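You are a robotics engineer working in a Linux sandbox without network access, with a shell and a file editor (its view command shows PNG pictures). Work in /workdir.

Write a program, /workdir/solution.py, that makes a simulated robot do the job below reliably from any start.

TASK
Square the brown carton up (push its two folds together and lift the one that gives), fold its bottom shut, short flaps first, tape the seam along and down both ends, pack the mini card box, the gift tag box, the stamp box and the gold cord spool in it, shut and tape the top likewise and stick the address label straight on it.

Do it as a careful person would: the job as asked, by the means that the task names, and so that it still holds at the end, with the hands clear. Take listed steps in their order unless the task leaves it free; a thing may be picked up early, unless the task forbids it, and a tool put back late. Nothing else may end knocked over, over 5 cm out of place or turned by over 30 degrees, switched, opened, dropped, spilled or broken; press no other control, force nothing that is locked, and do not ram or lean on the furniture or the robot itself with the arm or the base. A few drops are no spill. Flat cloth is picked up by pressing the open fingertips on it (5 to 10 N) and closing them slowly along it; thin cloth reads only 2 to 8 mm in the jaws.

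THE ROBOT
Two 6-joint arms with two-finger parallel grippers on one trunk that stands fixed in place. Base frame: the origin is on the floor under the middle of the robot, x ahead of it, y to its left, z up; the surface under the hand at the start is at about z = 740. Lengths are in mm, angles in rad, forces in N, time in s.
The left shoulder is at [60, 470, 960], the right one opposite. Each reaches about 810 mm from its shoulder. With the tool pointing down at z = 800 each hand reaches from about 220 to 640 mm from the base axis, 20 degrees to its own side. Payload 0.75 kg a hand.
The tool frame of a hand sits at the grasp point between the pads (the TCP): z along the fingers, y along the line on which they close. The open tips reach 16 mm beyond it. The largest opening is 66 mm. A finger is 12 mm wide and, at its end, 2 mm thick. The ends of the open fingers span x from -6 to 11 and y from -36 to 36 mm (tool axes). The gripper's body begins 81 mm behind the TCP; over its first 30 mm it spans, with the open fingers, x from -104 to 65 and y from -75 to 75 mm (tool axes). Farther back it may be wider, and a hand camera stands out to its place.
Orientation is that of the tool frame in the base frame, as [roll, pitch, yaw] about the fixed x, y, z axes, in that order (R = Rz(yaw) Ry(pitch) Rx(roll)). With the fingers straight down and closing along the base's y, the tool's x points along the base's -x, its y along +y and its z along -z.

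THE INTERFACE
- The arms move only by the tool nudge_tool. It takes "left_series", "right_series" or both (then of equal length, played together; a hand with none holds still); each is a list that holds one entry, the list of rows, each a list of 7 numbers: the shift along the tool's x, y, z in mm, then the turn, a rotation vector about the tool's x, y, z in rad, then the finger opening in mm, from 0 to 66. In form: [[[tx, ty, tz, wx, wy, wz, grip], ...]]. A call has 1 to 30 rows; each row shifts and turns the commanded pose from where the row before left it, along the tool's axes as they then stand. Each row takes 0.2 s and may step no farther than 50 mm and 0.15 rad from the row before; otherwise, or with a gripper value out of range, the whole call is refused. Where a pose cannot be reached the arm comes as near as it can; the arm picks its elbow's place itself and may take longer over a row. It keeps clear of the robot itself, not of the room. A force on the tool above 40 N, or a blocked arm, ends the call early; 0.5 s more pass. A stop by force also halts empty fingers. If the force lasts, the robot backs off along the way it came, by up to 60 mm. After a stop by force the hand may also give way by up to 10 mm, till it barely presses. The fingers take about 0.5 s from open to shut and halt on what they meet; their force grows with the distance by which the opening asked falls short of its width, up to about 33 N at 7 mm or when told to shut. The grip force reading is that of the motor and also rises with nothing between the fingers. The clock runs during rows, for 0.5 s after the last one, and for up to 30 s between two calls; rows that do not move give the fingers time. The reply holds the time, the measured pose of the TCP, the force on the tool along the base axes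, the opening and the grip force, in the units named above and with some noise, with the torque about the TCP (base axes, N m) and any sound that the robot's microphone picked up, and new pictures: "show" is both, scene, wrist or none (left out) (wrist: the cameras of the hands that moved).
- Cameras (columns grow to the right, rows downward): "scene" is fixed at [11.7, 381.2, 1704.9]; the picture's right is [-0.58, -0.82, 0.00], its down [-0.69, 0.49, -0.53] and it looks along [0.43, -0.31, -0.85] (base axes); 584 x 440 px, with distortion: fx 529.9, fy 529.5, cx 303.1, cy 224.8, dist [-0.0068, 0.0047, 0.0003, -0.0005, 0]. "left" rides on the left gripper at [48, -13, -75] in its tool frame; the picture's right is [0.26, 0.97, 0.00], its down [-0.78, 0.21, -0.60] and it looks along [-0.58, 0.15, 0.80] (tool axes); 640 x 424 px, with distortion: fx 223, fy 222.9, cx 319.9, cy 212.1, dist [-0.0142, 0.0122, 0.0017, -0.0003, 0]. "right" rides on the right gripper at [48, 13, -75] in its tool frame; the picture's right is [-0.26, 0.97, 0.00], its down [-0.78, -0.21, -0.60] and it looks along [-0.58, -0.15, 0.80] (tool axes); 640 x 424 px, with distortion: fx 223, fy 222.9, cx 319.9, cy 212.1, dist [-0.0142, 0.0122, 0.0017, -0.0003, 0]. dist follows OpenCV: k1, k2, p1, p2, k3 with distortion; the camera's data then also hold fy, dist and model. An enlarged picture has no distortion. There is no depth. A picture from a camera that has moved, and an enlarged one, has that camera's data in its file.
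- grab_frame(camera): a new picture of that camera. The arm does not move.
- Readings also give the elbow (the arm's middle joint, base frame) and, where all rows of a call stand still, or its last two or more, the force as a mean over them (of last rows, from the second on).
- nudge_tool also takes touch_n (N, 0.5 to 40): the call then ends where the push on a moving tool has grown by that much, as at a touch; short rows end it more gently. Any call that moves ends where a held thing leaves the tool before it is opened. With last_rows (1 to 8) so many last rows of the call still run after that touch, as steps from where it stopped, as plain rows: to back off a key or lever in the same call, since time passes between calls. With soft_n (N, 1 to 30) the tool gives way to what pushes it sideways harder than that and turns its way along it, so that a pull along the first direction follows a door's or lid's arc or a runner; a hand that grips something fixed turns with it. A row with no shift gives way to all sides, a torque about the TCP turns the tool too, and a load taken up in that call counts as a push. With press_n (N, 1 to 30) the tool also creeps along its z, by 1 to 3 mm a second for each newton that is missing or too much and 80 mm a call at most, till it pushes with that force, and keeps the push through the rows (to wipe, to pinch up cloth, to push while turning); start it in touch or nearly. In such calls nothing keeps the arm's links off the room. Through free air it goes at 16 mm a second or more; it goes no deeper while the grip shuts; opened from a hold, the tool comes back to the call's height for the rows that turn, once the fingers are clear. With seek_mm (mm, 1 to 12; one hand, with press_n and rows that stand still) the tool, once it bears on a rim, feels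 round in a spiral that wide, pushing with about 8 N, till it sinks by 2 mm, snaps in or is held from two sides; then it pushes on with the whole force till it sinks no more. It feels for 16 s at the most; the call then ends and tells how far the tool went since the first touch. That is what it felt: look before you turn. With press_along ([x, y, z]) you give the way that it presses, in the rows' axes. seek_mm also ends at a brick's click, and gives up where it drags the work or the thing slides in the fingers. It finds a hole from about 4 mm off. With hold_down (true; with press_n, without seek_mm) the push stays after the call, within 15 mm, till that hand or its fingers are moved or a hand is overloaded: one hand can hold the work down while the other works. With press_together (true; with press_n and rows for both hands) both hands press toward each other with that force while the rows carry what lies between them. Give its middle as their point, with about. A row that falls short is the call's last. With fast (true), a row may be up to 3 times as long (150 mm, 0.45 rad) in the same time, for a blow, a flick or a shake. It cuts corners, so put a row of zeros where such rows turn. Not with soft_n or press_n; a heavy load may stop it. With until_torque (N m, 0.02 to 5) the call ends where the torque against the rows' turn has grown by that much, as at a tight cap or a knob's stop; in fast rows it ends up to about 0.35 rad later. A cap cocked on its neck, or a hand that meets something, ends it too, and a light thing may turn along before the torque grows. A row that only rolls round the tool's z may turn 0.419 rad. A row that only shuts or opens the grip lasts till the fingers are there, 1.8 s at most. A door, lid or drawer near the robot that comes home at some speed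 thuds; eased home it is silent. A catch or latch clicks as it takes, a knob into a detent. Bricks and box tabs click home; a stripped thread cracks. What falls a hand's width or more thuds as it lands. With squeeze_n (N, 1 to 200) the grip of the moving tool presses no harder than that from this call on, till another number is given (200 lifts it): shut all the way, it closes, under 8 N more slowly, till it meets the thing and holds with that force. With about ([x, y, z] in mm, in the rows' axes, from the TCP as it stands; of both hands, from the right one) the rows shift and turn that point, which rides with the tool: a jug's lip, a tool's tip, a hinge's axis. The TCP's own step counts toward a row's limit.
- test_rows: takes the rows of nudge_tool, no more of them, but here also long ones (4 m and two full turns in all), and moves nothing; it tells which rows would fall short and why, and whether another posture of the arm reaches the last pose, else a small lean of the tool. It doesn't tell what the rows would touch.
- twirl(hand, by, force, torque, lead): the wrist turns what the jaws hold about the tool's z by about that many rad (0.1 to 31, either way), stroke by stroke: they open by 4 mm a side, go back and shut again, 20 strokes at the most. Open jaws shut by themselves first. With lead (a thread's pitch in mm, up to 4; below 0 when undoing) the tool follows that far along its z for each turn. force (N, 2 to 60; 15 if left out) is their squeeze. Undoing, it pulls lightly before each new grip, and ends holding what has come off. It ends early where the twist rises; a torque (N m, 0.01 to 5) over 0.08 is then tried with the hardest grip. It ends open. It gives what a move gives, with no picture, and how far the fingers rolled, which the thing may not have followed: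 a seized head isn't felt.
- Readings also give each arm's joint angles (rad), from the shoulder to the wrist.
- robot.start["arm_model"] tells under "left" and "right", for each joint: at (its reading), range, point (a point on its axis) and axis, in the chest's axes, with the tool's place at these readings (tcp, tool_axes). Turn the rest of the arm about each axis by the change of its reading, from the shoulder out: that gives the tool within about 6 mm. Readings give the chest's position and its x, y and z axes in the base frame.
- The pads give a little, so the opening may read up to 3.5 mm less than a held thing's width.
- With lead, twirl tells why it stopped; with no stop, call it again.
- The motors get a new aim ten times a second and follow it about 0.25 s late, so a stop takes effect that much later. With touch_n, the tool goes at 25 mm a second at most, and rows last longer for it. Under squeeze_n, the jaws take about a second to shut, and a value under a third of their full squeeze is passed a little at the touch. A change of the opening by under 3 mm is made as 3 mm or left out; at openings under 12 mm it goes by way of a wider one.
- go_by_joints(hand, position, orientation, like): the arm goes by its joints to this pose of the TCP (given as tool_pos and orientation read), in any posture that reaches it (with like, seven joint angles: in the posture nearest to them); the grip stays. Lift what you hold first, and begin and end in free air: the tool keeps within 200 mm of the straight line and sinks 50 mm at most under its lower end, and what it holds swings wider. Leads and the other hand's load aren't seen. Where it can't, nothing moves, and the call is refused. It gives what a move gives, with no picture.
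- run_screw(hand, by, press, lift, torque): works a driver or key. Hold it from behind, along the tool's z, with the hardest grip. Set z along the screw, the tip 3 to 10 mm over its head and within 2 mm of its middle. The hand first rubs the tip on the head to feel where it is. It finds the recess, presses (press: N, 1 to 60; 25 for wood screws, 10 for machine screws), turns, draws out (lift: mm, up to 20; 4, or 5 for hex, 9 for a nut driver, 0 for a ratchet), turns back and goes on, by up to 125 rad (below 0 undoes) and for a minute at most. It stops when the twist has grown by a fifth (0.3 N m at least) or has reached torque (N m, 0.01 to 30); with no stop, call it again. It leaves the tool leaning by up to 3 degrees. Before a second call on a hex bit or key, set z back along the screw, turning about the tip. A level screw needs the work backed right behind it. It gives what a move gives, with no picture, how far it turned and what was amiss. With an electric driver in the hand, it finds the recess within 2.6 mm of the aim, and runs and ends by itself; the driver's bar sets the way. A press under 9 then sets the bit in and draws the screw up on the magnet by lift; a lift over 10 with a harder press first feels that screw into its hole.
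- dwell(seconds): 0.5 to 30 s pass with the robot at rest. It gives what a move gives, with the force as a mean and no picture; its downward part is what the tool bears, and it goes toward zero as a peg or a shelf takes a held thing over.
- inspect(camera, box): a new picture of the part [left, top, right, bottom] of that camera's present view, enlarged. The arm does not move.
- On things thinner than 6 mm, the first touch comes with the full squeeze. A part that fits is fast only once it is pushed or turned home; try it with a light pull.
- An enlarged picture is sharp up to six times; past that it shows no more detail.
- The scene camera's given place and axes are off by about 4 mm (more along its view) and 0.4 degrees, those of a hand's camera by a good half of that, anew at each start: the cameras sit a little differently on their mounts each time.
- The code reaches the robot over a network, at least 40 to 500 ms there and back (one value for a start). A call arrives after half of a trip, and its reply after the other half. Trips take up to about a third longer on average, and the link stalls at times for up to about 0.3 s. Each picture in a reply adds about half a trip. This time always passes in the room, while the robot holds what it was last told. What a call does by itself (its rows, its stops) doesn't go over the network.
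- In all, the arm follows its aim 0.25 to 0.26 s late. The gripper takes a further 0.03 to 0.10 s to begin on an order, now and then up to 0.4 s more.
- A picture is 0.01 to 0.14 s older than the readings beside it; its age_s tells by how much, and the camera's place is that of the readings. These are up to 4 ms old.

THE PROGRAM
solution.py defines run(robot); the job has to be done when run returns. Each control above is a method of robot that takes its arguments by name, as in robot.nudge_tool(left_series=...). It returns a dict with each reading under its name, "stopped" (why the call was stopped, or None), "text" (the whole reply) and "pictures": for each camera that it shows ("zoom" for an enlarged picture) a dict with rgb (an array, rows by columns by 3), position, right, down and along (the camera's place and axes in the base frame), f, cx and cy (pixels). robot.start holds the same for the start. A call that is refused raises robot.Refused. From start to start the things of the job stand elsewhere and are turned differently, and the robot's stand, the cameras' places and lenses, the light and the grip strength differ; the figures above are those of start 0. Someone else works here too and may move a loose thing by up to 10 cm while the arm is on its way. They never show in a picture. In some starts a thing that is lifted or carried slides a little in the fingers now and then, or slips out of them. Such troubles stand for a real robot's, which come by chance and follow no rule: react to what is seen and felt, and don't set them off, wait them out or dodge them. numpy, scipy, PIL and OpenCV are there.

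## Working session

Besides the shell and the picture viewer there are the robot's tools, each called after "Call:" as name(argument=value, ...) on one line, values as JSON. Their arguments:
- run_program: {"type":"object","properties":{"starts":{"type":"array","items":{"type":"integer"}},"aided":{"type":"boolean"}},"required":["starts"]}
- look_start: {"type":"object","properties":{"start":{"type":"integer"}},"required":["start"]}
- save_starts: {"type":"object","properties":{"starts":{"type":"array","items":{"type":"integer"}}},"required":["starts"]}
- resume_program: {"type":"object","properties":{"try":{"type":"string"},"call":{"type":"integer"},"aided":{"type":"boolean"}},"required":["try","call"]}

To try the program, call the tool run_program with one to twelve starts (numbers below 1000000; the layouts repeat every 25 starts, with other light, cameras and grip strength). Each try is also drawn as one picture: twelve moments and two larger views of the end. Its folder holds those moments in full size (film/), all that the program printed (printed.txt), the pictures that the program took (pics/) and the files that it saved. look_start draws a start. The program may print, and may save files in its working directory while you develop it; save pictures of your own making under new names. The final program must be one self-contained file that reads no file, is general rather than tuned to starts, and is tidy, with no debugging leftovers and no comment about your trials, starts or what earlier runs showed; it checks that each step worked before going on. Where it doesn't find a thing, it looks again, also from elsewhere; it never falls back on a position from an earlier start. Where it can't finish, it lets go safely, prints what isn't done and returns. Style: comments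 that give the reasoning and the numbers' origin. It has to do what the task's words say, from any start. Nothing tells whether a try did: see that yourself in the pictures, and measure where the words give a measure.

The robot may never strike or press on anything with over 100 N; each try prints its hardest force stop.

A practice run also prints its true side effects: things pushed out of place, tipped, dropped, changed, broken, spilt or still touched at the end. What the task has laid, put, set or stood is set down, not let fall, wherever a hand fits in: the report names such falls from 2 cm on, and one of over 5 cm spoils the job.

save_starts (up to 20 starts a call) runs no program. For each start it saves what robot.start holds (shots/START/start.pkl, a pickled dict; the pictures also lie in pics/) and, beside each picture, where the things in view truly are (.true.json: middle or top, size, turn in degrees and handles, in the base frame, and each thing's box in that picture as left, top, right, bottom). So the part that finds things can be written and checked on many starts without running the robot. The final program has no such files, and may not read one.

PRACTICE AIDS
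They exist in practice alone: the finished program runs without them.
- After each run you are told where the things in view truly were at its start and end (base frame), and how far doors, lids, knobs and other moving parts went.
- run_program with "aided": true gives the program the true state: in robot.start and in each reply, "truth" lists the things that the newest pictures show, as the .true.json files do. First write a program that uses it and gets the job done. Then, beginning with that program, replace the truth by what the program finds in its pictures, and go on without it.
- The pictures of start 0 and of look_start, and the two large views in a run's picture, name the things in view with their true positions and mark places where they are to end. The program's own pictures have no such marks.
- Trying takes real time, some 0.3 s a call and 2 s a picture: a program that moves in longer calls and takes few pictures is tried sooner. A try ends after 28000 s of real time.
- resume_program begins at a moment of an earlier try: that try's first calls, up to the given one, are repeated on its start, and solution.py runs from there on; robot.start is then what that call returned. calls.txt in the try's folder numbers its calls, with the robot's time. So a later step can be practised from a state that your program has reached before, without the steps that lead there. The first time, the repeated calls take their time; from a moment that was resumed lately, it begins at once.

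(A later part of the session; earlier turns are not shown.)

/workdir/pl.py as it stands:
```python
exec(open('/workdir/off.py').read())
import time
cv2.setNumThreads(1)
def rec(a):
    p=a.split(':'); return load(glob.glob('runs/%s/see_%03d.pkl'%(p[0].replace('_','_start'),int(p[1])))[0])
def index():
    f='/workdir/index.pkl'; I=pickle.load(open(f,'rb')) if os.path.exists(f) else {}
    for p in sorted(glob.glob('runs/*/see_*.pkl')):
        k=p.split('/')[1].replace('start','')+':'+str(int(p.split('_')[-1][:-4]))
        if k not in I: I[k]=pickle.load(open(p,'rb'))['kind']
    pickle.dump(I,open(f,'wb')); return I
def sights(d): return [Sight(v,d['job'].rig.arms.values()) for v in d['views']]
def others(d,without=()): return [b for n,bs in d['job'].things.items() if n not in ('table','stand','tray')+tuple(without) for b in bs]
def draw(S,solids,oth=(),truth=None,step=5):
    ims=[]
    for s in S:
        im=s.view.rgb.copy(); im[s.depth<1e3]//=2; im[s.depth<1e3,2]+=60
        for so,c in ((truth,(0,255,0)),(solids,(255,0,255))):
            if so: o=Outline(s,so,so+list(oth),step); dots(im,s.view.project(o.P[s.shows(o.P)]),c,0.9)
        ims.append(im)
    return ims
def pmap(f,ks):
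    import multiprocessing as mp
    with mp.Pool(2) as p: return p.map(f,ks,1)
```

Call:
run_program(starts=[234,238,239,226,228,229,231,235], aided=true)

```text
start 234: the program ran to its end; ended at 1657 s after 886 calls; force stops 0; side effects: none; picture: runs/104_start234/film.png
truly, at the start (base frame, mm): brown carton middle [444.0, 69.0, 742.0], turned -78.0 degrees; mini card box middle [534.0, 369.0, 761.0], turned -85.0 degrees; brown carton inside top [400.0, 60.0, 823.0], turned -78.0 degrees; gift tag box middle [445.0, 358.0, 758.0], turned -90.0 degrees; stamp box middle [354.0, 401.0, 759.0], turned -83.0 degrees; gold cord spool middle [360.0, 306.0, 761.0], turned 93.0 degrees; address label middle [401.0, -443.0, 815.0], turned -98.0 degrees; label feeder middle [427.0, -446.0, 777.0], turned -98.0 degrees; goods tray middle [445.0, 363.0, 745.0], turned -87.0 degrees; red t-shirt middle [638.0, -618.0, 779.0], its own corners (two of the hem, then the upper outer ends) [[624.0, -585.0, 746.0], [610.0, -608.0, 746.0], [655.0, -693.0, 745.0], [571.0, -519.0, 745.0]], the middle of its top edge [669.0, -566.0, 745.0], 20% lying open; shirt basket middle [633.0, -618.0, 765.0], turned -90.0 degrees; brown carton left wall middle [438.0, 99.0, 748.0], turned to 2.0 degrees (shut 90.0, open 0.0); brown carton left bottom flap middle [352.0, 81.0, 748.0], turned to 0.0 degrees (shut 90.0, open 0.0); brown carton left top flap middle [523.0, 117.0, 748.0], turned to 0.0 degrees (shut 90.0, open 0.0); brown carton front bottom flap middle [354.0, 51.0, 742.0], turned to 0.0 degrees (shut 90.0, open 0.0); brown carton front top flap middle [533.0, 88.0, 742.0], turned to 0.0 degrees (shut 90.0, open 0.0)
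truly, at the end (base frame, mm): brown carton middle [466.0, 58.0, 792.0], turned -37.0 degrees; address label middle [395.0, -39.0, 845.0], turned 54.0 degrees; brown carton left top flap middle [364.0, 34.0, 839.0], turned to 89.9 degrees (shut 90.0, open 0.0); brown carton back top flap middle [398.0, -44.0, 843.0], turned to 90.2 degrees (shut 90.0, open 0.0); brown carton front top flap middle [442.0, 25.0, 843.0], turned to 90.2 degrees (shut 90.0, open 0.0); brown carton left wall middle [330.0, 57.0, 792.0], turned to 87.6 degrees (shut 90.0, open 0.0); brown carton right top flap middle [477.0, -53.0, 837.0], turned to 92.7 degrees (shut 90.0, open 0.0); brown carton back wall middle [374.0, -77.0, 792.0], turned to 92.4 degrees (shut 90.0, open 0.0); brown carton right wall middle [510.0, -76.0, 792.0], turned to 87.6 degrees (shut 90.0, open 0.0); brown carton left bottom flap middle [364.0, 34.0, 745.0], turned to 89.7 degrees (shut 90.0, open 0.0); red tape gun middle [526.0, -244.0, 769.0], turned -31.0 degrees; goods tray middle [445.0, 363.0, 745.0], turned -87.0 degrees; label feeder middle [427.0, -446.0, 777.0], turned -98.0 degrees
truly, parts that move: brown carton left wall turns from 90 (shut) to 0 (open) degrees: 2 at the start, 2 to 135 on the way, 87.6 at the end; brown carton left bottom flap turns from 90 (shut) to 0 (open) degrees: 0 at the start, 0 to 151.8 on the way, 89.7 at the end; brown carton left top flap turns from 90 (shut) to 0 (open) degrees: 0 at the start, 0 to 109.6 on the way, 89.9 at the end; brown carton front bottom flap turns from 90 (shut) to 0 (open) degrees: 0 at the start, -48.8 to 90.3 on the way, 90 at the end; brown carton front top flap turns from 90 (shut) to 0 (open) degrees: 0 at the start, -39.8 to 90.4 on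 the way, 90.2 at the end; brown carton back bottom flap turns from 90 (shut) to 0 (open) degrees: 0 at the start, -37 to 90.4 on the way, 90 at the end; brown carton back wall turns from 90 (shut) to 0 (open) degrees: 178 at the start, 45 to 178 on the way, 92.4 at the end; brown carton back top flap turns from 90 (shut) to 0 (open) degrees: 0 at the start, -48.2 to 90.4 on the way, 90.2 at the end
Trouble: a move did not run through.
Trouble: a move did not run through.
Trouble: the tape did not run off in one piece.
The carton is packed, taped and labelled; the label is 0.7 degrees off the seam.

start 238: the program ran to its end; ended at 1288 s after 715 calls; force stops 0; side effects: none; picture: runs/104_start238/film.png
truly, at the start (base frame, mm): brown carton middle [424.0, 158.0, 742.0], turned -76.0 degrees; mini card box middle [540.0, 424.0, 761.0], turned -101.0 degrees; brown carton inside top [380.0, 147.0, 823.0], turned -76.0 degrees; gift tag box middle [451.0, 439.0, 758.0], turned -106.0 degrees; stamp box middle [376.0, 504.0, 759.0], turned -99.0 degrees; gold cord spool middle [355.0, 412.0, 761.0], turned 77.0 degrees; address label middle [403.0, -336.0, 815.0], turned -91.0 degrees; brown carton back bottom flap middle [374.0, -19.0, 751.0], turned to 0.0 degrees (shut 90.0, open 0.0); brown carton front bottom flap middle [335.0, 136.0, 742.0], turned to 0.0 degrees (shut 90.0, open 0.0); brown carton left bottom flap middle [331.0, 166.0, 748.0], turned to 0.0 degrees (shut 90.0, open 0.0); goods tray middle [452.0, 443.0, 745.0], turned -103.0 degrees; brown carton back wall middle [463.0, 3.0, 751.0], turned to 178.0 degrees (shut 90.0, open 0.0); brown carton left wall middle [416.0, 187.0, 748.0], turned to 2.0 degrees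 (shut 90.0, open 0.0); red tape gun middle [464.0, -173.0, 769.0], turned -5.0 degrees; brown carton back top flap middle [551.0, 25.0, 751.0], turned to 0.0 degrees (shut 90.0, open 0.0); brown carton left top flap middle [501.0, 209.0, 748.0], turned to 0.0 degrees (shut 90.0, open 0.0)
truly, at the end (base frame, mm): brown carton middle [470.0, 102.0, 792.0], turned -37.0 degrees; address label middle [399.0, 4.0, 845.0], turned 54.0 degrees; brown carton left top flap middle [368.0, 79.0, 839.0], turned to 89.9 degrees (shut 90.0, open 0.0); brown carton back top flap middle [402.0, 0.0, 843.0], turned to 90.2 degrees (shut 90.0, open 0.0); brown carton front top flap middle [446.0, 70.0, 843.0], turned to 90.2 degrees (shut 90.0, open 0.0); brown carton left wall middle [334.0, 102.0, 792.0], turned to 87.6 degrees (shut 90.0, open 0.0); brown carton right top flap middle [480.0, -9.0, 839.0], turned to 89.9 degrees (shut 90.0, open 0.0); brown carton back wall middle [377.0, -32.0, 792.0], turned to 92.4 degrees (shut 90.0, open 0.0); red tape gun middle [479.0, -176.0, 769.0], turned -6.0 degrees; brown carton right wall middle [513.0, -32.0, 792.0], turned to 87.6 degrees (shut 90.0, open 0.0); label feeder middle [429.0, -337.0, 777.0], turned -91.0 degrees; brown carton left bottom flap middle [368.0, 79.0, 745.0], turned to 89.7 degrees (shut 90.0, open 0.0); goods tray middle [452.0, 443.0, 745.0], turned -103.0 degrees
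truly, parts that move: brown carton back bottom flap turns from 90 (shut) to 0 (open) degrees: 0 at the start, -41.4 to 90.4 on the way, 90 at the end; brown carton front bottom flap turns from 90 (shut) to 0 (open) degrees: 0 at the start, -48.9 to 90.3 on the way, 90 at the end; brown carton left bottom flap turns from 90 (shut) to 0 (open) degrees: 0 at the start, 0 to 152.2 on the way, 89.7 at the end; brown carton back wall turns from 90 (shut) to 0 (open) degrees: 178 at the start, 45 to 178 on the way, 92.4 at the end; brown carton left wall turns from 90 (shut) to 0 (open) degrees: 2 at the start, 2 to 135 on the way, 87.6 at the end; brown carton back top flap turns from 90 (shut) to 0 (open) degrees: 0 at the start, -47.5 to 90.3 on the way, 90.2 at the end; brown carton left top flap turns from 90 (shut) to 0 (open) degrees: 0 at the start, 0 to 109.7 on the way, 89.9 at the end; brown carton front top flap turns from 90 (shut) to 0 (open) degrees: 0 at the start, -48.4 to 90.3 on the way, 90.2 at the end
The carton is packed, taped and labelled; the label is 0.8 degrees off the seam.

start 239: the program ran to its end; ended at 1459 s after 744 calls; force stops 1, the hardest at 40 N; side effects: none; picture: runs/104_start239/film.png
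truly, at the start (base frame, mm): brown carton middle [469.0, -40.0, 742.0], turned -74.0 degrees; mini card box middle [567.0, 236.0, 761.0], turned -94.0 degrees; brown carton inside top [426.0, -53.0, 823.0], turned -74.0 degrees; gift tag box middle [477.0, 240.0, 758.0], turned -99.0 degrees; stamp box middle [394.0, 296.0, 759.0], turned -92.0 degrees; gold cord spool middle [384.0, 202.0, 761.0], turned 84.0 degrees; address label middle [371.0, -535.0, 815.0], turned -91.0 degrees; brown carton front bottom flap middle [381.0, -66.0, 742.0], turned to 0.0 degrees (shut 90.0, open 0.0); brown carton left bottom flap middle [376.0, -36.0, 748.0], turned to 0.0 degrees (shut 90.0, open 0.0); brown carton back bottom flap middle [426.0, -220.0, 751.0], turned to 0.0 degrees (shut 90.0, open 0.0); brown carton right bottom flap middle [438.0, -247.0, 745.0], turned to -0.0 degrees (shut 90.0, open 0.0); brown carton left wall middle [460.0, -12.0, 748.0], turned to 2.0 degrees (shut 90.0, open 0.0); brown carton back wall middle [514.0, -194.0, 751.0], turned to 178.0 degrees (shut 90.0, open 0.0); goods tray middle [477.0, 245.0, 745.0], turned -96.0 degrees; brown carton left top flap middle [544.0, 13.0, 748.0], turned to 0.0 degrees (shut 90.0, open 0.0); brown carton front top flap middle [556.0, -15.0, 742.0], turned to 0.0 degrees (shut 90.0, open 0.0)
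truly, at the end (base frame, mm): brown carton middle [467.0, 61.0, 792.0], turned -34.0 degrees; address label middle [404.0, -42.0, 845.0], turned -124.0 degrees; brown carton left top flap middle [366.0, 32.0, 839.0], turned to 89.9 degrees (shut 90.0, open 0.0); brown carton back top flap middle [404.0, -45.0, 843.0], turned to 90.2 degrees (shut 90.0, open 0.0); brown carton front top flap middle [444.0, 27.0, 843.0], turned to 90.2 degrees (shut 90.0, open 0.0); brown carton back wall middle [382.0, -79.0, 792.0], turned to 92.4 degrees (shut 90.0, open 0.0); brown carton left wall middle [331.0, 53.0, 792.0], turned to 87.6 degrees (shut 90.0, open 0.0); brown carton right top flap middle [483.0, -50.0, 837.0], turned to 93.3 degrees (shut 90.0, open 0.0); brown carton right wall middle [517.0, -71.0, 792.0], turned to 87.6 degrees (shut 90.0, open 0.0); goods tray middle [477.0, 245.0, 745.0], turned -96.0 degrees; red tape gun middle [496.0, -391.0, 769.0], turned -4.0 degrees; label feeder middle [397.0, -536.0, 777.0], turned -91.0 degrees
truly, parts that move: brown carton front bottom flap turns from 90 (shut) to 0 (open) degrees: 0 at the start, -49.4 to 90.3 on the way, 90 at the end; brown carton left bottom flap turns from 90 (shut) to 0 (open) degrees: 0 at the start, 0 to 151.7 on the way, 89.7 at the end; brown carton back bottom flap turns from 90 (shut) to 0 (open) degrees: 0 at the start, -41.4 to 90.4 on the way, 90 at the end; brown carton right bottom flap turns from 90 (shut) to 0 (open) degrees: -0 at the start, -0.1 to 154.3 on the way, 89.7 at the end; brown carton left wall turns from 90 (shut) to 0 (open) degrees: 2 at the start, 2 to 135 on the way, 87.6 at the end; brown carton back wall turns from 90 (shut) to 0 (open) degrees: 178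 at the start, 45 to 178 on the way, 92.4 at the end; brown carton left top flap turns from 90 (shut) to 0 (open) degrees: 0 at the start, 0 to 109.5 on the way, 89.9 at the end; brown carton front top flap turns from 90 (shut) to 0 (open) degrees: 0 at the start, -42.9 to 90.4 on the way, 90.2 at the end
Trouble: a move did not run through.
The carton is packed, taped and labelled; the label is 0.9 degrees off the seam.

start 226: the program ran to its end; ended at 1375 s after 806 calls; force stops 0; side effects: none; picture: runs/104_start226/film.png
truly, at the start (base frame, mm): brown carton middle [378.0, 127.0, 742.0], turned -97.0 degrees; mini card box middle [526.0, 371.0, 761.0], turned -96.0 degrees; brown carton inside top [334.0, 132.0, 823.0], turned -97.0 degrees; gift tag box middle [436.0, 378.0, 758.0], turned -101.0 degrees; stamp box middle [355.0, 438.0, 759.0], turned -94.0 degrees; gold cord spool middle [342.0, 344.0, 761.0], turned 82.0 degrees; address label middle [331.0, -429.0, 815.0], turned -70.0 degrees; brown carton back bottom flap middle [267.0, -20.0, 751.0], turned to 0.0 degrees (shut 90.0, open 0.0); brown carton back wall middle [358.0, -32.0, 751.0], turned to 178.0 degrees (shut 90.0, open 0.0); brown carton right bottom flap middle [267.0, -51.0, 745.0], turned to -0.0 degrees (shut 90.0, open 0.0); goods tray middle [437.0, 383.0, 745.0], turned -98.0 degrees; brown carton front bottom flap middle [287.0, 138.0, 742.0], turned to 0.0 degrees (shut 90.0, open 0.0); brown carton left bottom flap middle [295.0, 168.0, 748.0], turned to 0.0 degrees (shut 90.0, open 0.0); brown carton back top flap middle [448.0, -44.0, 751.0], turned to 0.0 degrees (shut 90.0, open 0.0); brown carton left wall middle [382.0, 157.0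, 748.0], turned to 2.0 degrees (shut 90.0, open 0.0); brown carton front top flap middle [469.0, 115.0, 742.0], turned to 0.0 degrees (shut 90.0, open 0.0)
truly, at the end (base frame, mm): brown carton middle [467.0, 72.0, 792.0], turned -36.0 degrees; address label middle [380.0, -207.0, 1001.0], turned 71.0 degrees; brown carton left top flap middle [365.0, 47.0, 839.0], turned to 90.0 degrees (shut 90.0, open 0.0); brown carton back top flap middle [400.0, -31.0, 843.0], turned to 90.2 degrees (shut 90.0, open 0.0); brown carton front top flap middle [443.0, 39.0, 843.0], turned to 90.3 degrees (shut 90.0, open 0.0); brown carton right top flap middle [478.0, -40.0, 839.0], turned to 90.0 degrees (shut 90.0, open 0.0); brown carton back wall middle [376.0, -64.0, 792.0], turned to 92.4 degrees (shut 90.0, open 0.0); brown carton left wall middle [331.0, 70.0, 792.0], turned to 87.6 degrees (shut 90.0, open 0.0); red tape gun middle [429.0, -223.0, 769.0], turned 2.0 degrees; brown carton right wall middle [511.0, -62.0, 792.0], turned to 87.6 degrees (shut 90.0, open 0.0); label feeder middle [355.0, -420.0, 777.0], turned -70.0 degrees; goods tray middle [437.0, 383.0, 745.0], turned -98.0 degrees
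truly, parts that move: brown carton back bottom flap turns from 90 (shut) to 0 (open) degrees: 0 at the start, -37.1 to 90.4 on the way, 90 at the end; brown carton back wall turns from 90 (shut) to 0 (open) degrees: 178 at the start, 45 to 178 on the way, 92.4 at the end; brown carton right bottom flap turns from 90 (shut) to 0 (open) degrees: -0 at the start, -0.1 to 154.1 on the way, 89.7 at the end; brown carton front bottom flap turns from 90 (shut) to 0 (open) degrees: 0 at the start, -48.3 to 90.4 on the way, 90 at the end; brown carton left bottom flap turns from 90 (shut) to 0 (open) degrees: 0 at the start, 0 to 152 on the way, 89.7 at the end; brown carton back top flap turns from 90 (shut) to 0 (open) degrees: 0 at the start, -48.3 to 90.3 on the way, 90.2 at the end; brown carton left wall turns from 90 (shut) to 0 (open) degrees: 2 at the start, 2 to 135 on the way, 87.6 at the end; brown carton front top flap turns from 90 (shut) to 0 (open) degrees: 0 at the start, -37.2 to 90.3 on the way, 90.3 at the end
Trouble: the label is not in the hand.
Trouble: the cameras do not find the label feeder.
Trouble: the cameras do not find the label feeder.
Trouble: the cameras do not find the label feeder.
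Trouble: the cameras do not find the label feeder.
Not done: stick the label on.

start 228: the program ran to its end; ended at 1340 s after 717 calls; force stops 0; side effects: none; picture: runs/104_start228/film.png
truly, at the start (base frame, mm): brown carton middle [494.0, 77.0, 742.0], turned -98.0 degrees; mini card box middle [605.0, 332.0, 761.0], turned -96.0 degrees; brown carton inside top [449.0, 83.0, 823.0], turned -98.0 degrees; gift tag box middle [515.0, 339.0, 758.0], turned -101.0 degrees; stamp box middle [435.0, 399.0, 759.0], turned -94.0 degrees; gold cord spool middle [421.0, 305.0, 761.0], turned 82.0 degrees; address label middle [456.0, -461.0, 815.0], turned -95.0 degrees; brown carton back bottom flap middle [381.0, -69.0, 751.0], turned to 0.0 degrees (shut 90.0, open 0.0); brown carton right bottom flap middle [380.0, -99.0, 745.0], turned to -0.0 degrees (shut 90.0, open 0.0); brown carton back wall middle [471.0, -81.0, 751.0], turned to 178.0 degrees (shut 90.0, open 0.0); brown carton front bottom flap middle [403.0, 90.0, 742.0], turned to 0.0 degrees (shut 90.0, open 0.0); brown carton right wall middle [467.0, -111.0, 745.0], turned to 2.0 degrees (shut 90.0, open 0.0); brown carton left bottom flap middle [411.0, 119.0, 748.0], turned to 0.0 degrees (shut 90.0, open 0.0); goods tray middle [516.0, 344.0, 745.0], turned -98.0 degrees; brown carton left wall middle [498.0, 107.0, 748.0], turned to 2.0 degrees (shut 90.0, open 0.0); brown carton back top flap middle [562.0, -94.0, 751.0], turned to 0.0 degrees (shut 90.0, open 0.0)
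truly, at the end (base frame, mm): brown carton middle [466.0, 52.0, 792.0], turned -36.0 degrees; address label middle [397.0, -44.0, 845.0], turned 54.0 degrees; brown carton left top flap middle [363.0, 27.0, 839.0], turned to 89.9 degrees (shut 90.0, open 0.0); brown carton back top flap middle [398.0, -51.0, 843.0], turned to 90.2 degrees (shut 90.0, open 0.0); brown carton front top flap middle [442.0, 20.0, 843.0], turned to 90.2 degrees (shut 90.0, open 0.0); brown carton left wall middle [329.0, 50.0, 792.0], turned to 87.7 degrees (shut 90.0, open 0.0); brown carton back wall middle [375.0, -84.0, 792.0], turned to 92.3 degrees (shut 90.0, open 0.0); brown carton right top flap middle [477.0, -59.0, 837.0], turned to 93.2 degrees (shut 90.0, open 0.0); brown carton right wall middle [510.0, -81.0, 792.0], turned to 87.7 degrees (shut 90.0, open 0.0); red tape gun middle [529.0, -300.0, 769.0], turned 9.0 degrees; brown carton right bottom flap middle [477.0, -59.0, 745.0], turned to 89.7 degrees (shut 90.0, open 0.0); goods tray middle [516.0, 344.0, 745.0], turned -98.0 degrees; label feeder middle [482.0, -463.0, 777.0], turned -95.0 degrees
truly, parts that move: brown carton back bottom flap turns from 90 (shut) to 0 (open) degrees: 0 at the start, -41.9 to 90.4 on the way, 90 at the end; brown carton right bottom flap turns from 90 (shut) to 0 (open) degrees: -0 at the start, -0.1 to 154 on the way, 89.7 at the end; brown carton back wall turns from 90 (shut) to 0 (open) degrees: 178 at the start, 45.1 to 178 on the way, 92.3 at the end; brown carton front bottom flap turns from 90 (shut) to 0 (open) degrees: 0 at the start, -49.4 to 90.4 on the way, 90 at the end; brown carton right wall turns from 90 (shut) to 0 (open) degrees: 2 at the start, 2 to 134.9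 on the way, 87.7 at the end; brown carton left bottom flap turns from 90 (shut) to 0 (open) degrees: 0 at the start, 0 to 155.6 on the way, 89.7 at the end; brown carton left wall turns from 90 (shut) to 0 (open) degrees: 2 at the start, 2 to 134.9 on the way, 87.7 at the end; brown carton back top flap turns from 90 (shut) to 0 (open) degrees: 0 at the start, -48.1 to 90.4 on the way, 90.2 at the end
The carton is packed, taped and labelled; the label is 0.2 degrees off the seam.

start 229: the program ran to its end; ended at 1663 s after 727 calls; force stops 0; side effects: none; picture: runs/104_start229/film.png
truly, at the start (base frame, mm): brown carton middle [364.0, 157.0, 742.0], turned -82.0 degrees; mini card box middle [487.0, 445.0, 761.0], turned -79.0 degrees; brown carton inside top [320.0, 151.0, 823.0], turned -82.0 degrees; gift tag box middle [398.0, 426.0, 758.0], turned -84.0 degrees; stamp box middle [304.0, 460.0, 759.0], turned -77.0 degrees; gold cord spool middle [319.0, 366.0, 761.0], turned 99.0 degrees; address label middle [357.0, -382.0, 815.0], turned -90.0 degrees; brown carton back bottom flap middle [295.0, -14.0, 751.0], turned to 0.0 degrees (shut 90.0, open 0.0); brown carton back wall middle [386.0, -1.0, 751.0], turned to 178.0 degrees (shut 90.0, open 0.0); brown carton front bottom flap middle [273.0, 145.0, 742.0], turned to 0.0 degrees (shut 90.0, open 0.0); brown carton left bottom flap middle [273.0, 175.0, 748.0], turned to 0.0 degrees (shut 90.0, open 0.0); brown carton back top flap middle [476.0, 11.0, 751.0], turned to 0.0 degrees (shut 90.0, open 0.0); brown carton left wall middle [360.0, 187.0, 748.0], turned to 2.0 degrees (shut 90.0, open 0.0); goods tray middle [398.0, 431.0, 745.0], turned -81.0 degrees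; red tape gun middle [411.0, -179.0, 769.0], turned 3.0 degrees; brown carton front top flap middle [454.0, 169.0, 742.0], turned to 0.0 degrees (shut 90.0, open 0.0)
truly, at the end (base frame, mm): brown carton middle [470.0, 111.0, 792.0], turned -37.0 degrees; address label middle [402.0, 12.0, 845.0], turned 53.0 degrees; brown carton left top flap middle [367.0, 88.0, 839.0], turned to 89.9 degrees (shut 90.0, open 0.0); brown carton back top flap middle [401.0, 9.0, 843.0], turned to 90.2 degrees (shut 90.0, open 0.0); brown carton front top flap middle [446.0, 78.0, 843.0], turned to 90.2 degrees (shut 90.0, open 0.0); brown carton left wall middle [334.0, 111.0, 792.0], turned to 87.7 degrees (shut 90.0, open 0.0); brown carton right top flap middle [479.0, 0.0, 839.0], turned to 90.5 degrees (shut 90.0, open 0.0); brown carton back wall middle [376.0, -23.0, 792.0], turned to 92.3 degrees (shut 90.0, open 0.0); red tape gun middle [424.0, -183.0, 769.0], turned 6.0 degrees; brown carton right wall middle [512.0, -24.0, 792.0], turned to 87.7 degrees (shut 90.0, open 0.0); label feeder middle [383.0, -382.0, 777.0], turned -90.0 degrees; goods tray middle [398.0, 431.0, 745.0], turned -81.0 degrees
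truly, parts that move: brown carton back bottom flap turns from 90 (shut) to 0 (open) degrees: 0 at the start, -42.5 to 90.4 on the way, 90 at the end; brown carton back wall turns from 90 (shut) to 0 (open) degrees: 178 at the start, 45 to 178 on the way, 92.3 at the end; brown carton front bottom flap turns from 90 (shut) to 0 (open) degrees: 0 at the start, -48.9 to 90.3 on the way, 90 at the end; brown carton left bottom flap turns from 90 (shut) to 0 (open) degrees: 0 at the start, 0 to 151.7 on the way, 89.7 at the end; brown carton back top flap turns from 90 (shut) to 0 (open) degrees: 0 at the start, -48.6 to 90.4 on the way, 90.2 at the end; brown carton left wall turns from 90 (shut) to 0 (open) degrees: 2 at the start, 2 to 135 on the way, 87.7 at the end; brown carton front top flap turns from 90 (shut) to 0 (open) degrees: 0 at the start, -48.7 to 90.3 on the way, 90.2 at the end; brown carton left top flap turns from 90 (shut) to 0 (open) degrees: 0 at the start, 0 to 109.8 on the way, 89.9 at the end
The carton is packed, taped and labelled; the label is 0.4 degrees off the seam.

start 231: the program ran to its end; ended at 1349 s after 718 calls; force stops 0; side effects: none; picture: runs/104_start231/film.png
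truly, at the start (base frame, mm): brown carton middle [470.0, 208.0, 742.0], turned -80.0 degrees; mini card box middle [593.0, 449.0, 761.0], turned -93.0 degrees; brown carton inside top [426.0, 200.0, 823.0], turned -80.0 degrees; gift tag box middle [503.0, 452.0, 758.0], turned -98.0 degrees; stamp box middle [420.0, 508.0, 759.0], turned -91.0 degrees; gold cord spool middle [411.0, 413.0, 761.0], turned 85.0 degrees; address label middle [459.0, -347.0, 815.0], turned -88.0 degrees; brown carton back bottom flap middle [408.0, 34.0, 751.0], turned to 0.0 degrees (shut 90.0, open 0.0); brown carton front bottom flap middle [380.0, 192.0, 742.0], turned to 0.0 degrees (shut 90.0, open 0.0); brown carton left bottom flap middle [378.0, 222.0, 748.0], turned to 0.0 degrees (shut 90.0, open 0.0); brown carton back wall middle [498.0, 51.0, 751.0], turned to 178.0 degrees (shut 90.0, open 0.0); brown carton left wall middle [464.0, 238.0, 748.0], turned to 2.0 degrees (shut 90.0, open 0.0); goods tray middle [504.0, 457.0, 745.0], turned -95.0 degrees; brown carton back top flap middle [588.0, 67.0, 751.0], turned to 0.0 degrees (shut 90.0, open 0.0); red tape gun middle [515.0, -164.0, 769.0], turned -2.0 degrees; brown carton front top flap middle [559.0, 224.0, 742.0], turned to 0.0 degrees (shut 90.0, open 0.0)
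truly, at the end (base frame, mm): brown carton middle [448.0, 98.0, 792.0], turned -36.0 degrees; address label middle [380.0, 0.0, 845.0], turned 54.0 degrees; brown carton left top flap middle [346.0, 73.0, 839.0], turned to 89.9 degrees (shut 90.0, open 0.0); brown carton back top flap middle [381.0, -5.0, 843.0], turned to 90.2 degrees (shut 90.0, open 0.0); brown carton front top flap middle [424.0, 65.0, 843.0], turned to 90.2 degrees (shut 90.0, open 0.0); brown carton right top flap middle [459.0, -14.0, 837.0], turned to 92.8 degrees (shut 90.0, open 0.0); brown carton back wall middle [357.0, -38.0, 792.0], turned to 92.3 degrees (shut 90.0, open 0.0); brown carton left wall middle [312.0, 95.0, 792.0], turned to 87.7 degrees (shut 90.0, open 0.0); brown carton right wall middle [493.0, -36.0, 792.0], turned to 87.7 degrees (shut 90.0, open 0.0); brown carton left bottom flap middle [346.0, 73.0, 745.0], turned to 89.7 degrees (shut 90.0, open 0.0); label feeder middle [485.0, -346.0, 777.0], turned -88.0 degrees; red tape gun middle [537.0, -167.0, 769.0], turned -4.0 degrees; goods tray middle [504.0, 457.0, 745.0], turned -95.0 degrees
truly, parts that move: brown carton back bottom flap turns from 90 (shut) to 0 (open) degrees: 0 at the start, -41.9 to 90.4 on the way, 90 at the end; brown carton front bottom flap turns from 90 (shut) to 0 (open) degrees: 0 at the start, -48.9 to 90.3 on the way, 90 at the end; brown carton left bottom flap turns from 90 (shut) to 0 (open) degrees: 0 at the start, 0 to 151.3 on the way, 89.7 at the end; brown carton back wall turns from 90 (shut) to 0 (open) degrees: 178 at the start, 45 to 178 on the way, 92.3 at the end; brown carton left wall turns from 90 (shut) to 0 (open) degrees: 2 at the start, 2 to 135 on the way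, 87.7 at the end; brown carton back top flap turns from 90 (shut) to 0 (open) degrees: 0 at the start, -48.6 to 90.4 on the way, 90.2 at the end; brown carton front top flap turns from 90 (shut) to 0 (open) degrees: 0 at the start, -41 to 90.4 on the way, 90.2 at the end; brown carton left top flap turns from 90 (shut) to 0 (open) degrees: 0 at the start, 0 to 109.8 on the way, 89.9 at the end
The carton is packed, taped and labelled; the label is 0.2 degrees off the seam.

start 235: the program ran to its end; ended at 1322 s after 720 calls; force stops 0; side effects: none; picture: runs/104_start235/film.png
truly, at the start (base frame, mm): brown carton middle [498.0, 40.0, 742.0], turned -90.0 degrees; mini card box middle [588.0, 295.0, 761.0], turned -88.0 degrees; brown carton inside top [453.0, 40.0, 823.0], turned -90.0 degrees; gift tag box middle [498.0, 290.0, 758.0], turned -93.0 degrees; stamp box middle [410.0, 338.0, 759.0], turned -86.0 degrees; gold cord spool middle [410.0, 243.0, 761.0], turned 90.0 degrees; address label middle [447.0, -495.0, 815.0], turned -90.0 degrees; goods tray middle [498.0, 295.0, 745.0], turned -90.0 degrees; brown carton back bottom flap middle [407.0, -120.0, 751.0], turned to 0.0 degrees (shut 90.0, open 0.0); brown carton front bottom flap middle [407.0, 40.0, 742.0], turned to 0.0 degrees (shut 90.0, open 0.0); brown carton left bottom flap middle [411.0, 70.0, 748.0], turned to 0.0 degrees (shut 90.0, open 0.0); brown carton back wall middle [498.0, -120.0, 751.0], turned to 178.0 degrees (shut 90.0, open 0.0); brown carton left wall middle [498.0, 70.0, 748.0], turned to 2.0 degrees (shut 90.0, open 0.0); brown carton back top flap middle [589.0, -120.0, 751.0], turned to 0.0 degrees (shut 90.0, open 0.0); brown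 carton front top flap middle [589.0, 40.0, 742.0], turned to 0.0 degrees (shut 90.0, open 0.0); brown carton left top flap middle [585.0, 70.0, 748.0], turned to 0.0 degrees (shut 90.0, open 0.0)
truly, at the end (base frame, mm): brown carton middle [467.0, 55.0, 792.0], turned -37.0 degrees; address label middle [397.0, -40.0, 845.0], turned -126.0 degrees; brown carton left top flap middle [365.0, 32.0, 839.0], turned to 89.9 degrees (shut 90.0, open 0.0); brown carton back top flap middle [398.0, -47.0, 843.0], turned to 90.2 degrees (shut 90.0, open 0.0); brown carton front top flap middle [443.0, 22.0, 843.0], turned to 90.2 degrees (shut 90.0, open 0.0); brown carton right top flap middle [476.0, -56.0, 839.0], turned to 90.0 degrees (shut 90.0, open 0.0); brown carton back wall middle [374.0, -79.0, 792.0], turned to 92.4 degrees (shut 90.0, open 0.0); brown carton left wall middle [331.0, 55.0, 792.0], turned to 87.6 degrees (shut 90.0, open 0.0); brown carton right wall middle [510.0, -80.0, 792.0], turned to 87.6 degrees (shut 90.0, open 0.0); goods tray middle [498.0, 295.0, 745.0], turned -90.0 degrees; red tape gun middle [530.0, -353.0, 769.0], turned 2.0 degrees; label feeder middle [473.0, -495.0, 777.0], turned -90.0 degrees
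truly, parts that move: brown carton back bottom flap turns from 90 (shut) to 0 (open) degrees: 0 at the start, -39.1 to 90.4 on the way, 90 at the end; brown carton front bottom flap turns from 90 (shut) to 0 (open) degrees: 0 at the start, -48.8 to 90.3 on the way, 90 at the end; brown carton left bottom flap turns from 90 (shut) to 0 (open) degrees: 0 at the start, 0 to 151.1 on the way, 89.7 at the end; brown carton back wall turns from 90 (shut) to 0 (open) degrees: 178 at the start, 45 to 178 on the way, 92.4 at the end; brown carton left wall turns from 90 (shut) to 0 (open) degrees: 2 at the start, 2 to 135 on the way, 87.6 at the end; brown carton back top flap turns from 90 (shut) to 0 (open) degrees: 0 at the start, -48.6 to 90.3 on the way, 90.2 at the end; brown carton front top flap turns from 90 (shut) to 0 (open) degrees: 0 at the start, -38.1 to 90.3 on the way, 90.2 at the end; brown carton left top flap turns from 90 (shut) to 0 (open) degrees: 0 at the start, 0 to 109.7 on the way, 89.9 at the end
The carton is packed, taped and labelled; the label is 0.8 degrees off the seam.
```

```bash
cd /workdir; cat syn.log | cut -c1-400; tail -42 runs/104_start226/printed.txt | cut -c1-220
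```

```text
21 [[432, 95, -76], [422, 402, -116], [401, -220, 2], [328, -406, -94]]: take_label(label 5.7) ok 21 steps 5072 rows
24 [[452, 183, -81], [455, 473, -86], [450, -168, -8], [397, -347, -101]]: square_up(square 4.3) ok 21 steps 5048 rows
27 [[396, 189, -94], [438, 446, -85], [459, -167, 2], [392, -358, -76]]: square_up(square 4.2) ok 21 steps 5093 rows
38 [[427, 199, -98], [489, 465, -115], [474, -164, -12], [392, -337, -90]]: square_up(square 4.5) ok 21 steps 5069 rows
46 [[436, 60, -89], [424, 330, -96], [419, -271, 0], [340, -487, -92]]: take_label(label 4.7) ok 21 steps 5040 rows
48 [[411, 62, -88], [441, 343, -96], [408, -254, -2], [339, -468, -88]]: take_label(label 4.7) ok 21 steps 5012 rows
60 of 60 ok

real	39m52.621s
user	50m15.540s
sys	0m58.357s
Trouble: the label is not in the hand.
Trouble: the cameras do not find the label feeder.
Trouble: the cameras do not find the label feeder.
Trouble: the cameras do not find the label feeder.
Trouble: the cameras do not find the label feeder.
Not done: stick the label on.
```

```bash
cd /workdir; for s in 234 239; do echo "--- $s"; grep -n -B9 -A6 'Trouble' runs/104_start$s/printed.txt | grep -v '  tape' | cut -c1-240; done
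```

```text
--- 234
1:Trouble: a move did not run through.
2:Trouble: a move did not run through.
3:Trouble: the tape did not run off in one piece.
4-The carton is packed, taped and labelled; the label is 0.7 degrees off the seam.
--- 239
1:Trouble: a move did not run through.
2-The carton is packed, taped and labelled; the label is 0.9 degrees off the seam.
```

```bash
cd /workdir; ls runs/104_start226 | head -100 | tr '\n' ' '; cat lq.sh ls.sh; tail -42 runs/104_start226/log.txt | cut -c1-220
```

```text
calls.txt ck_000.pkl ck_061.pkl ck_100.pkl ck_116.pkl ck_148.pkl ck_170.pkl ck_192.pkl ck_232.pkl ck_329.pkl ck_344.pkl ck_359.pkl ck_391.pkl ck_414.pkl ck_439.pkl ck_466.pkl ck_491.pkl ck_513.pkl ck_532.pkl ck_570.pkl ck_662.pkl ck_674.pkl ck_697.pkl ck_722.pkl ck_747.pkl ck_772.pkl ck_797.pkl film film.png log.txt pics printed.txt see_034.pkl see_039.pkl see_044.pkl see_048.pkl see_052.pkl see_056.pkl see_061.pkl see_065.pkl see_074.pkl see_079.pkl see_094.pkl see_100.pkl see_105.pkl see_116.pkl see_120.pkl see_131.pkl see_135.pkl see_148.pkl see_152.pkl see_170.pkl see_174.pkl see_192.pkl see_196.pkl see_207.pkl see_211.pkl see_223.pkl see_232.pkl see_236.pkl see_240.pkl see_250.pkl see_254.pkl see_270.pkl see_274.pkl see_283.pkl see_295.pkl see_306.pkl see_329.pkl see_333.pkl see_344.pkl see_348.pkl see_359.pkl see_363.pkl see_374.pkl see_378.pkl see_391.pkl see_395.pkl see_397.pkl see_408.pkl see_414.pkl see_418.pkl see_420.pkl see_432.pkl see_439.pkl see_443.pkl see_445.pkl see_459.pkl see_466.pkl see_470.pkl see_472.pkl see_484.pkl see_491.pkl see_495.pkl see_513.pkl see_517.pkl see_532.pkl see_536.pkl see_547.pkl see_551.pkl # lq.sh run_start [from call] [to call] [width]
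d=$(ls -d runs/$(echo $1 | sed 's/_/_start/')); awk -v a=${2:-0} -v b=${3:-9999} '/^== /{n=$2} n>=a && n<=b' $d/log.txt | grep -v 'pick \|  plan \|^  *#\|slide\|swing\| short \|^ *fit \|held gun\|^A move ended\|  lay (\|     tape ' | awk '/unmoved/ && $3+0>0.55 && /carton/ {next} {print}' | sed 's/  */ /g; s/F1\[[^]]*\]//; s/up\[[^]]*\]//; s/\[call \([0-9]*\)\] heard:/\1/; s/ axis \[[^]]*\]//; s/^carton //' | cut -c1-${4:-130} | awk '/^ [0-9]+ |^== /{printf "%s;", $0; next} {print}'
# ls.sh RUN : short summary of each try of a run
for d in runs/$1_start*; do echo "#### $d"; python3 - $d/log.txt <<'PY'
import sys,re
L=open(sys.argv[1]).read().split('\n'); o=[]; errs=[]; 
for l in L:
    l=re.sub(r' +',' ',l); l=re.sub(r'F1\[[^]]*\]|up\[0 0 57\] ','',l)
    if l.startswith('=='): o.append(' '+l[3:].strip().replace('fold_short ','').replace(' True','').replace(' False','').replace('pack ','')[:15]+';')
    elif l.startswith(('Trouble','The ','Not done',' seek','Traceback',' Traceback'," ['",'A move')) or 'stopped in' in l and 'call' in l or 'out of reach' in l and 'call' in l or 'refused' in l: o.append('\n  !'+l[:150]+'\n')
    elif l.startswith('carton'):
        m=re.search(r'err (\d+)',l)
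        if m: errs.append(int(m[1]))
        if m and int(m[1])>17: o.append('\n  ?'+l[:170]+'\n')
    elif l.startswith((' label at',' floor',' room',' tails')) or re.match(r' tape [-T.]{21}',l): o.append(l[:70])
    elif 'heard' in l and re.search('thud|click|crack|snap, rip|rip, snap',l): o.append(l.replace('[call ','[').replace(' heard:',''))
    elif re.match(r' (pick|plan|pack|label|square|short|slide) ',l):
        m=re.search(r' (\d+\.\d\d) ',l)
        if m and 5<float(m[1])<12 and not l.startswith((' plan [1]',' plan [3]',' short')): o.append(' $'+l[:m.end()])
print(''.join(o).replace('\n\n','\n')); print('carton err median',sorted(errs)[len(errs)//2] if errs else None)
PY
done
Trouble: the cameras do not find the label feeder.
   ['take_label', 'locate']
   seek 0.81
carton [742] K[422 1 790] hd -36 up[0 0 57] skew 92 F0[90,90,90,90] err 5
   pick look left 0.00 (112,46,0)
   pick look right 0.12 (-112,46,0)
   fit 379.87 0.75
carton [747] K[421 1 790] hd -37 up[0 0 57] skew 92 F0[90,90,90,90] err 5
== 747 take_label 
   pick look right 0.07 (-165,62,0)
   pick look right 0.03 (-165,62,0)
   pick look right 0.09 (-115,62,0)
   pick look right 0.16 (-215,62,0)
Trouble: the cameras do not find the label feeder.
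   ['take_label', 'locate']
   seek 0.82
carton [767] K[422 1 790] hd -36 up[0 0 57] skew 92 F0[90,90,90,90] err 5
   pick look left 0.00 (112,46,0)
   pick look right 0.12 (-112,46,0)
   fit 378.48 0.75
carton [772] K[421 1 790] hd -37 up[0 0 57] skew 92 F0[90,90,90,90] err 4
== 772 take_label 
   pick look right 0.07 (-165,62,0)
   pick look right 0.03 (-165,62,0)
   pick look right 0.09 (-115,62,0)
   pick look right 0.16 (-215,62,0)
Trouble: the cameras do not find the label feeder.
   ['take_label', 'locate']
   seek 0.82
carton [792] K[422 1 790] hd -36 up[0 0 57] skew 92 F0[90,90,90,90] err 5
   pick look left 0.00 (112,46,0)
   pick look right 0.12 (-112,46,0)
   fit 372.55 0.74
carton [797] K[421 1 790] hd -37 up[0 0 57] skew 92 F0[90,90,90,89] err 5
== 797 take_label 
   seek 0.68
carton [801] K[422 2 790] hd -37 up[0 0 57] skew 92 F0[90,90,90,89] err 4
   pick look left 0.00 (112,46,0)
   pick look right 0.00 (-112,46,0)
   fit 377.76 0.74
carton [806] K[421 1 790] hd -37 up[0 0 57] skew 92 F0[90,90,90,89] err 4
Not done: stick the label on.
```

```bash
cd /workdir; for s in 234 239; do echo "--- $s"; grep -n -B9 -A6 'Trouble' runs/104_start$s/log.txt | grep -v '  tape' | cut -c1-240; done; cat q5.py sv.py
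```

```text
--- 234
211-   unmoved stamp box 0.86 [-1. -0.  0.] 0.59
212-   unmoved carton 0.63 [ 0. -0. -0.] 0.12
213-== 465 pack gold cord spool
214-   pick look left 0.13 (165,62,0)
215-located [469] gold [363 306] 94 e[3 0 0]
216-   pick pack the gold cord spool left 1.46 (30,0,8,10)
217-   unmoved gold cord spool 0.90 [ 0. -0.  1.] 0.01
218-   [call 480] stopped in row 4 (left hand): the held thing left the tool; the commanded pose is now the measured one
219-A move ended early: stopped in row 4 (left hand): the held thing left the tool; the commanded pose is now the measured one.
220:Trouble: a move did not run through.
221-   ['pack', 'move', 'ran']
222-   seek 0.73
223-carton [486] K[400 47 795] hd -91 up[0 0 57] skew 92 F0[0,-21,1,-23] err 4
224-   pick look left 0.05 (112,46,0)
225-   pick look right 0.00 (-112,46,0)
226-   fit 531.85 0.77
--
278-   shut [-43.15  -1.2    1.04] 0.86
279-carton [621] K[424 -9 793] hd -36 up[0 0 57] skew 92 F0[90,90,90,90] err 6
280-   pick take up the tape gun right 3.12 (0,11,45,-15)
281-       #0 short -19 ball[-16 71 -78] at[ 415 -358 835] strain 0.5[ 22 31 106 -165 -39 18]
282-   unmoved tape gun 0.84 [ 2. -2. -0.] 0.14
283-   pick take up the tape gun right 3.04 (0,11,45,-15)
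284-       #0 short -17 ball[-16 71 -78] at[ 417 -360 834] strain 0.4[ 22 31 106 -165 -39 17]
285-   [call 634] stopped in row 23 (right hand): the held thing left the tool; the commanded pose is now the measured one
286-A move ended early: stopped in row 23 (right hand): the held thing left the tool; the commanded pose is now the measured one.
287:Trouble: a move did not run through.
288-   ['seal', 'take_gun', 'move', 'ran']
289-   seek 0.79
290-carton [642] K[420 -6 794] hd -36 up[0 0 57] skew 93 F0[92,53,79,54] err 16 TRUE K[418 -6 792] hd -36 up[0 0 57] skew 92 F0[93,53,89,53] F1[?,?,90,?]
291-   pick look left 0.12 (112,46,0)
292-   pick look right 0.05 (-112,46,0)
293-   fit 519.23 0.85
--
326-   lay (-40,11.80) [-36.  -1.  12.]
327-   [call 718] heard: rip, rip
328-   lay (-110,11.80) [-111.   -2.    3.]
329-   held gun 0.76 [ 2.   1.1  1.   0.5  0.3 -0.1]
330- roller [722] [-142 1 -4] axis [-1 -57 -1] w22 err [7 1 -1 6 2 0]
331-   lay (-125.30,-25) [-111.   -1.  -14.]
332-   [call 726] heard: snap, rip
333-   lay (-125.30,-25) [-96.  -2.   7.]
334-   lay (-125.30,-43) [-95.   1.  -2.]
335:Trouble: the tape did not run off in one piece.
336-   ['seal', 'tape', 'lay']
337-   seek 0.54
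338-   seek 0.54
339-carton [733] K[423 -6 793] hd -36 up[0 0 57] skew 95 F0[89,82,87,74] err 26 TRUE K[418 -6 792] hd -36 up[0 0 57] skew 92 F0[93,90,90,90] F1[?,90,90,?]
340-   [call 734] heard: snap
341-   pick look left 0.12 (112,46,0)
--- 239
318-   unmoved carton 0.78 [-0.  0.  0.] 0.06
319-   pick look left 0.02 (112,46,0)
320-   pick look right 0.08 (-112,46,0)
321-   fit 555.31 0.83
322-carton [546] K[422 -52 793] hd -36 up[0 0 57] skew 92 F0[93,-22,54,-25] err 2
323-   plan [2, np.int64(3)] 3.06 (left,(z[ 0.06  0.05 -1.  ] y[0.36 0.93 0.07],-32)) (right,(z[ 0.24  0.71 -0.66] y[-0.97  0.16 -0.18],0,-10))
324-   unmoved carton 0.85 [-0. -1.  0.] 0.10
325-   [call 553] stopped in row 14 (right hand): the force on the tool passed its limit at 40 N (the readings are from after the stop); the commanded pose is now the measured one
326-A move ended early: stopped in row 14 (right hand): the force on the tool passed its limit at 40 N (the readings are from after the stop); the commanded pose is now the measured one.
327:Trouble: a move did not run through.
328-   ['crease_long', 'bend', 'move', 'ran']
329-   seek 0.84
330-carton [561] K[453 -20 794] hd -16 up[0 0 57] skew 92 F0[77,-23,66,5] err 24 TRUE K[453 -19 792] hd -16 up[0 0 57] skew 92 F0[93,-22,65,5] F1[?,90,90,90]
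331-   pick look left 0.12 (112,46,0)
332-   pick look right 0.09 (-112,46,0)
333-   fit 438.47 0.82
exec(open('/workdir/pl.py').read())
ims=[]
for a in sys.argv[1:]:
    d=rec(a.strip("+")); j=d['job']; t=true_carton(j.carton,d['truth'])[0] if d['truth'] else j.carton
    if t.T[2,2]<-.7: t=t.upended()
    j.carton=t; S=j.seam_frame()
    for sg in (1,) if a.endswith("+") else (-1,):
        W=S@pose([sg*114,0,0],axes(sg*X,y=Z))
        v=max(d['views'],key=lambda v:unit(v.eye-W[:3,3])@W[:3,2])
        ims.append(rect(v,W,(-60,60),(-100,20),0.4))
save("a",ims,5,0.8)
# sv.py cols scale run:NNN[:viewidx] ... -> v/a.png
exec(open('/workdir/off.py').read())
ims=[]
for a in sys.argv[3:]:
    p=a.split(':'); d=load(glob.glob('runs/%s/see_%03d.pkl'%(p[0].replace('_','_start'),int(p[1])))[0])
    ims+=[v.rgb for k,v in enumerate(d['views']) if len(p)<3 or str(k) in p[2]]
save('a',ims,int(sys.argv[1]),float(sys.argv[2]))
```

```bash
cd /workdir; awk '/^== 662/,/^== 722/' runs/104_start226/log.txt | cut -c1-220; ls runs/104_start226/see_6[6-9]*; sed -n '662,700p' runs/104_start226/calls.txt | cut -c1-160
```

```text
== 662 take_label 
   pick look right 0.16 (-165,62,0)
located [666] label [275 -451] 20 e[-2 -2 -1]
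   pick take the label right 3.36 (30,38,52,1)
   unmoved label feeder 0.62 [-0. -0.  0.] 0.09
== 674 lay_label 
   pick look left 0.05 (120,50,0)
   unmoved carton 0.81 [-1. -0.  0.] 0.13
   held label 0.42 [ 24.7   0.1   0.3  -1.9  -0.7 -10.9  -9.7]
Trouble: the label is not in the hand.
   ['lay_label', 'label_error']
   seek 0.75
carton [691] K[421 1 791] hd -37 up[0 0 57] skew 92 F0[90,90,90,90] err 4
   pick look left 0.05 (112,46,0)
   pick look right 0.15 (-112,46,0)
   fit 368.78 0.73
carton [697] K[421 0 791] hd -37 up[0 0 57] skew 92 F0[90,90,90,90] err 5
== 697 take_label 
   pick look right 0.07 (-165,62,0)
   pick look right 0.03 (-165,62,0)
   pick look right 0.09 (-115,62,0)
   pick look right 0.16 (-215,62,0)
Trouble: the cameras do not find the label feeder.
   ['take_label', 'locate']
   seek 0.82
carton [717] K[422 1 790] hd -37 up[0 0 57] skew 92 F0[90,90,90,90] err 5
   pick look left 0.00 (112,46,0)
   pick look right 0.12 (-112,46,0)
   fit 380.67 0.75
carton [722] K[421 1 790] hd -37 up[0 0 57] skew 92 F0[90,90,90,90] err 4
== 722 take_label 
runs/104_start226/see_662.pkl
runs/104_start226/see_666.pkl
runs/104_start226/see_671.pkl
runs/104_start226/see_685.pkl
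runs/104_start226/see_687.pkl
runs/104_start226/see_691.pkl
runs/104_start226/see_697.pkl
662 1175.9 s inspect
663 1180.4 s nudge_tool
664 1181.6 s nudge_tool
665 1181.6 s inspect
666 1181.9 s inspect
667 1186.2 s nudge_tool
668 1187.8 s nudge_tool
669 1188.9 s nudge_tool
670 1189.0 s inspect
671 1189.2 s inspect
672 1192.0 s nudge_tool
673 1195.0 s nudge_tool
674 1198.8 s nudge_tool
675 1200.4 s nudge_tool
676 1201.5 s nudge_tool
677 1209.3 s nudge_tool
678 1213.4 s nudge_tool
679 1214.8 s nudge_tool
680 1216.1 s nudge_tool
681 1217.2 s nudge_tool
682 1218.4 s nudge_tool
683 1218.5 s inspect
684 1218.7 s inspect
685 1218.9 s inspect
686 1219.5 s inspect
687 1219.6 s inspect
688 1221.2 s nudge_tool
689 1221.3 s grab_frame
690 1221.5 s grab_frame
691 1221.8 s inspect
692 1230.9 s nudge_tool
693 1231.7 s nudge_tool
694 1234.1 s nudge_tool
695 1234.2 s inspect
696 1234.4 s inspect
697 1234.6 s inspect
698 1237.9 s nudge_tool
699 1239.1 s nudge_tool
700 1239.2 s inspect
```

```bash
cd /workdir; python3 sv.py 3 0.8 104_226:671 104_226:687 104_226:685:1 104_226:691:1
```

```text
(no output)
```

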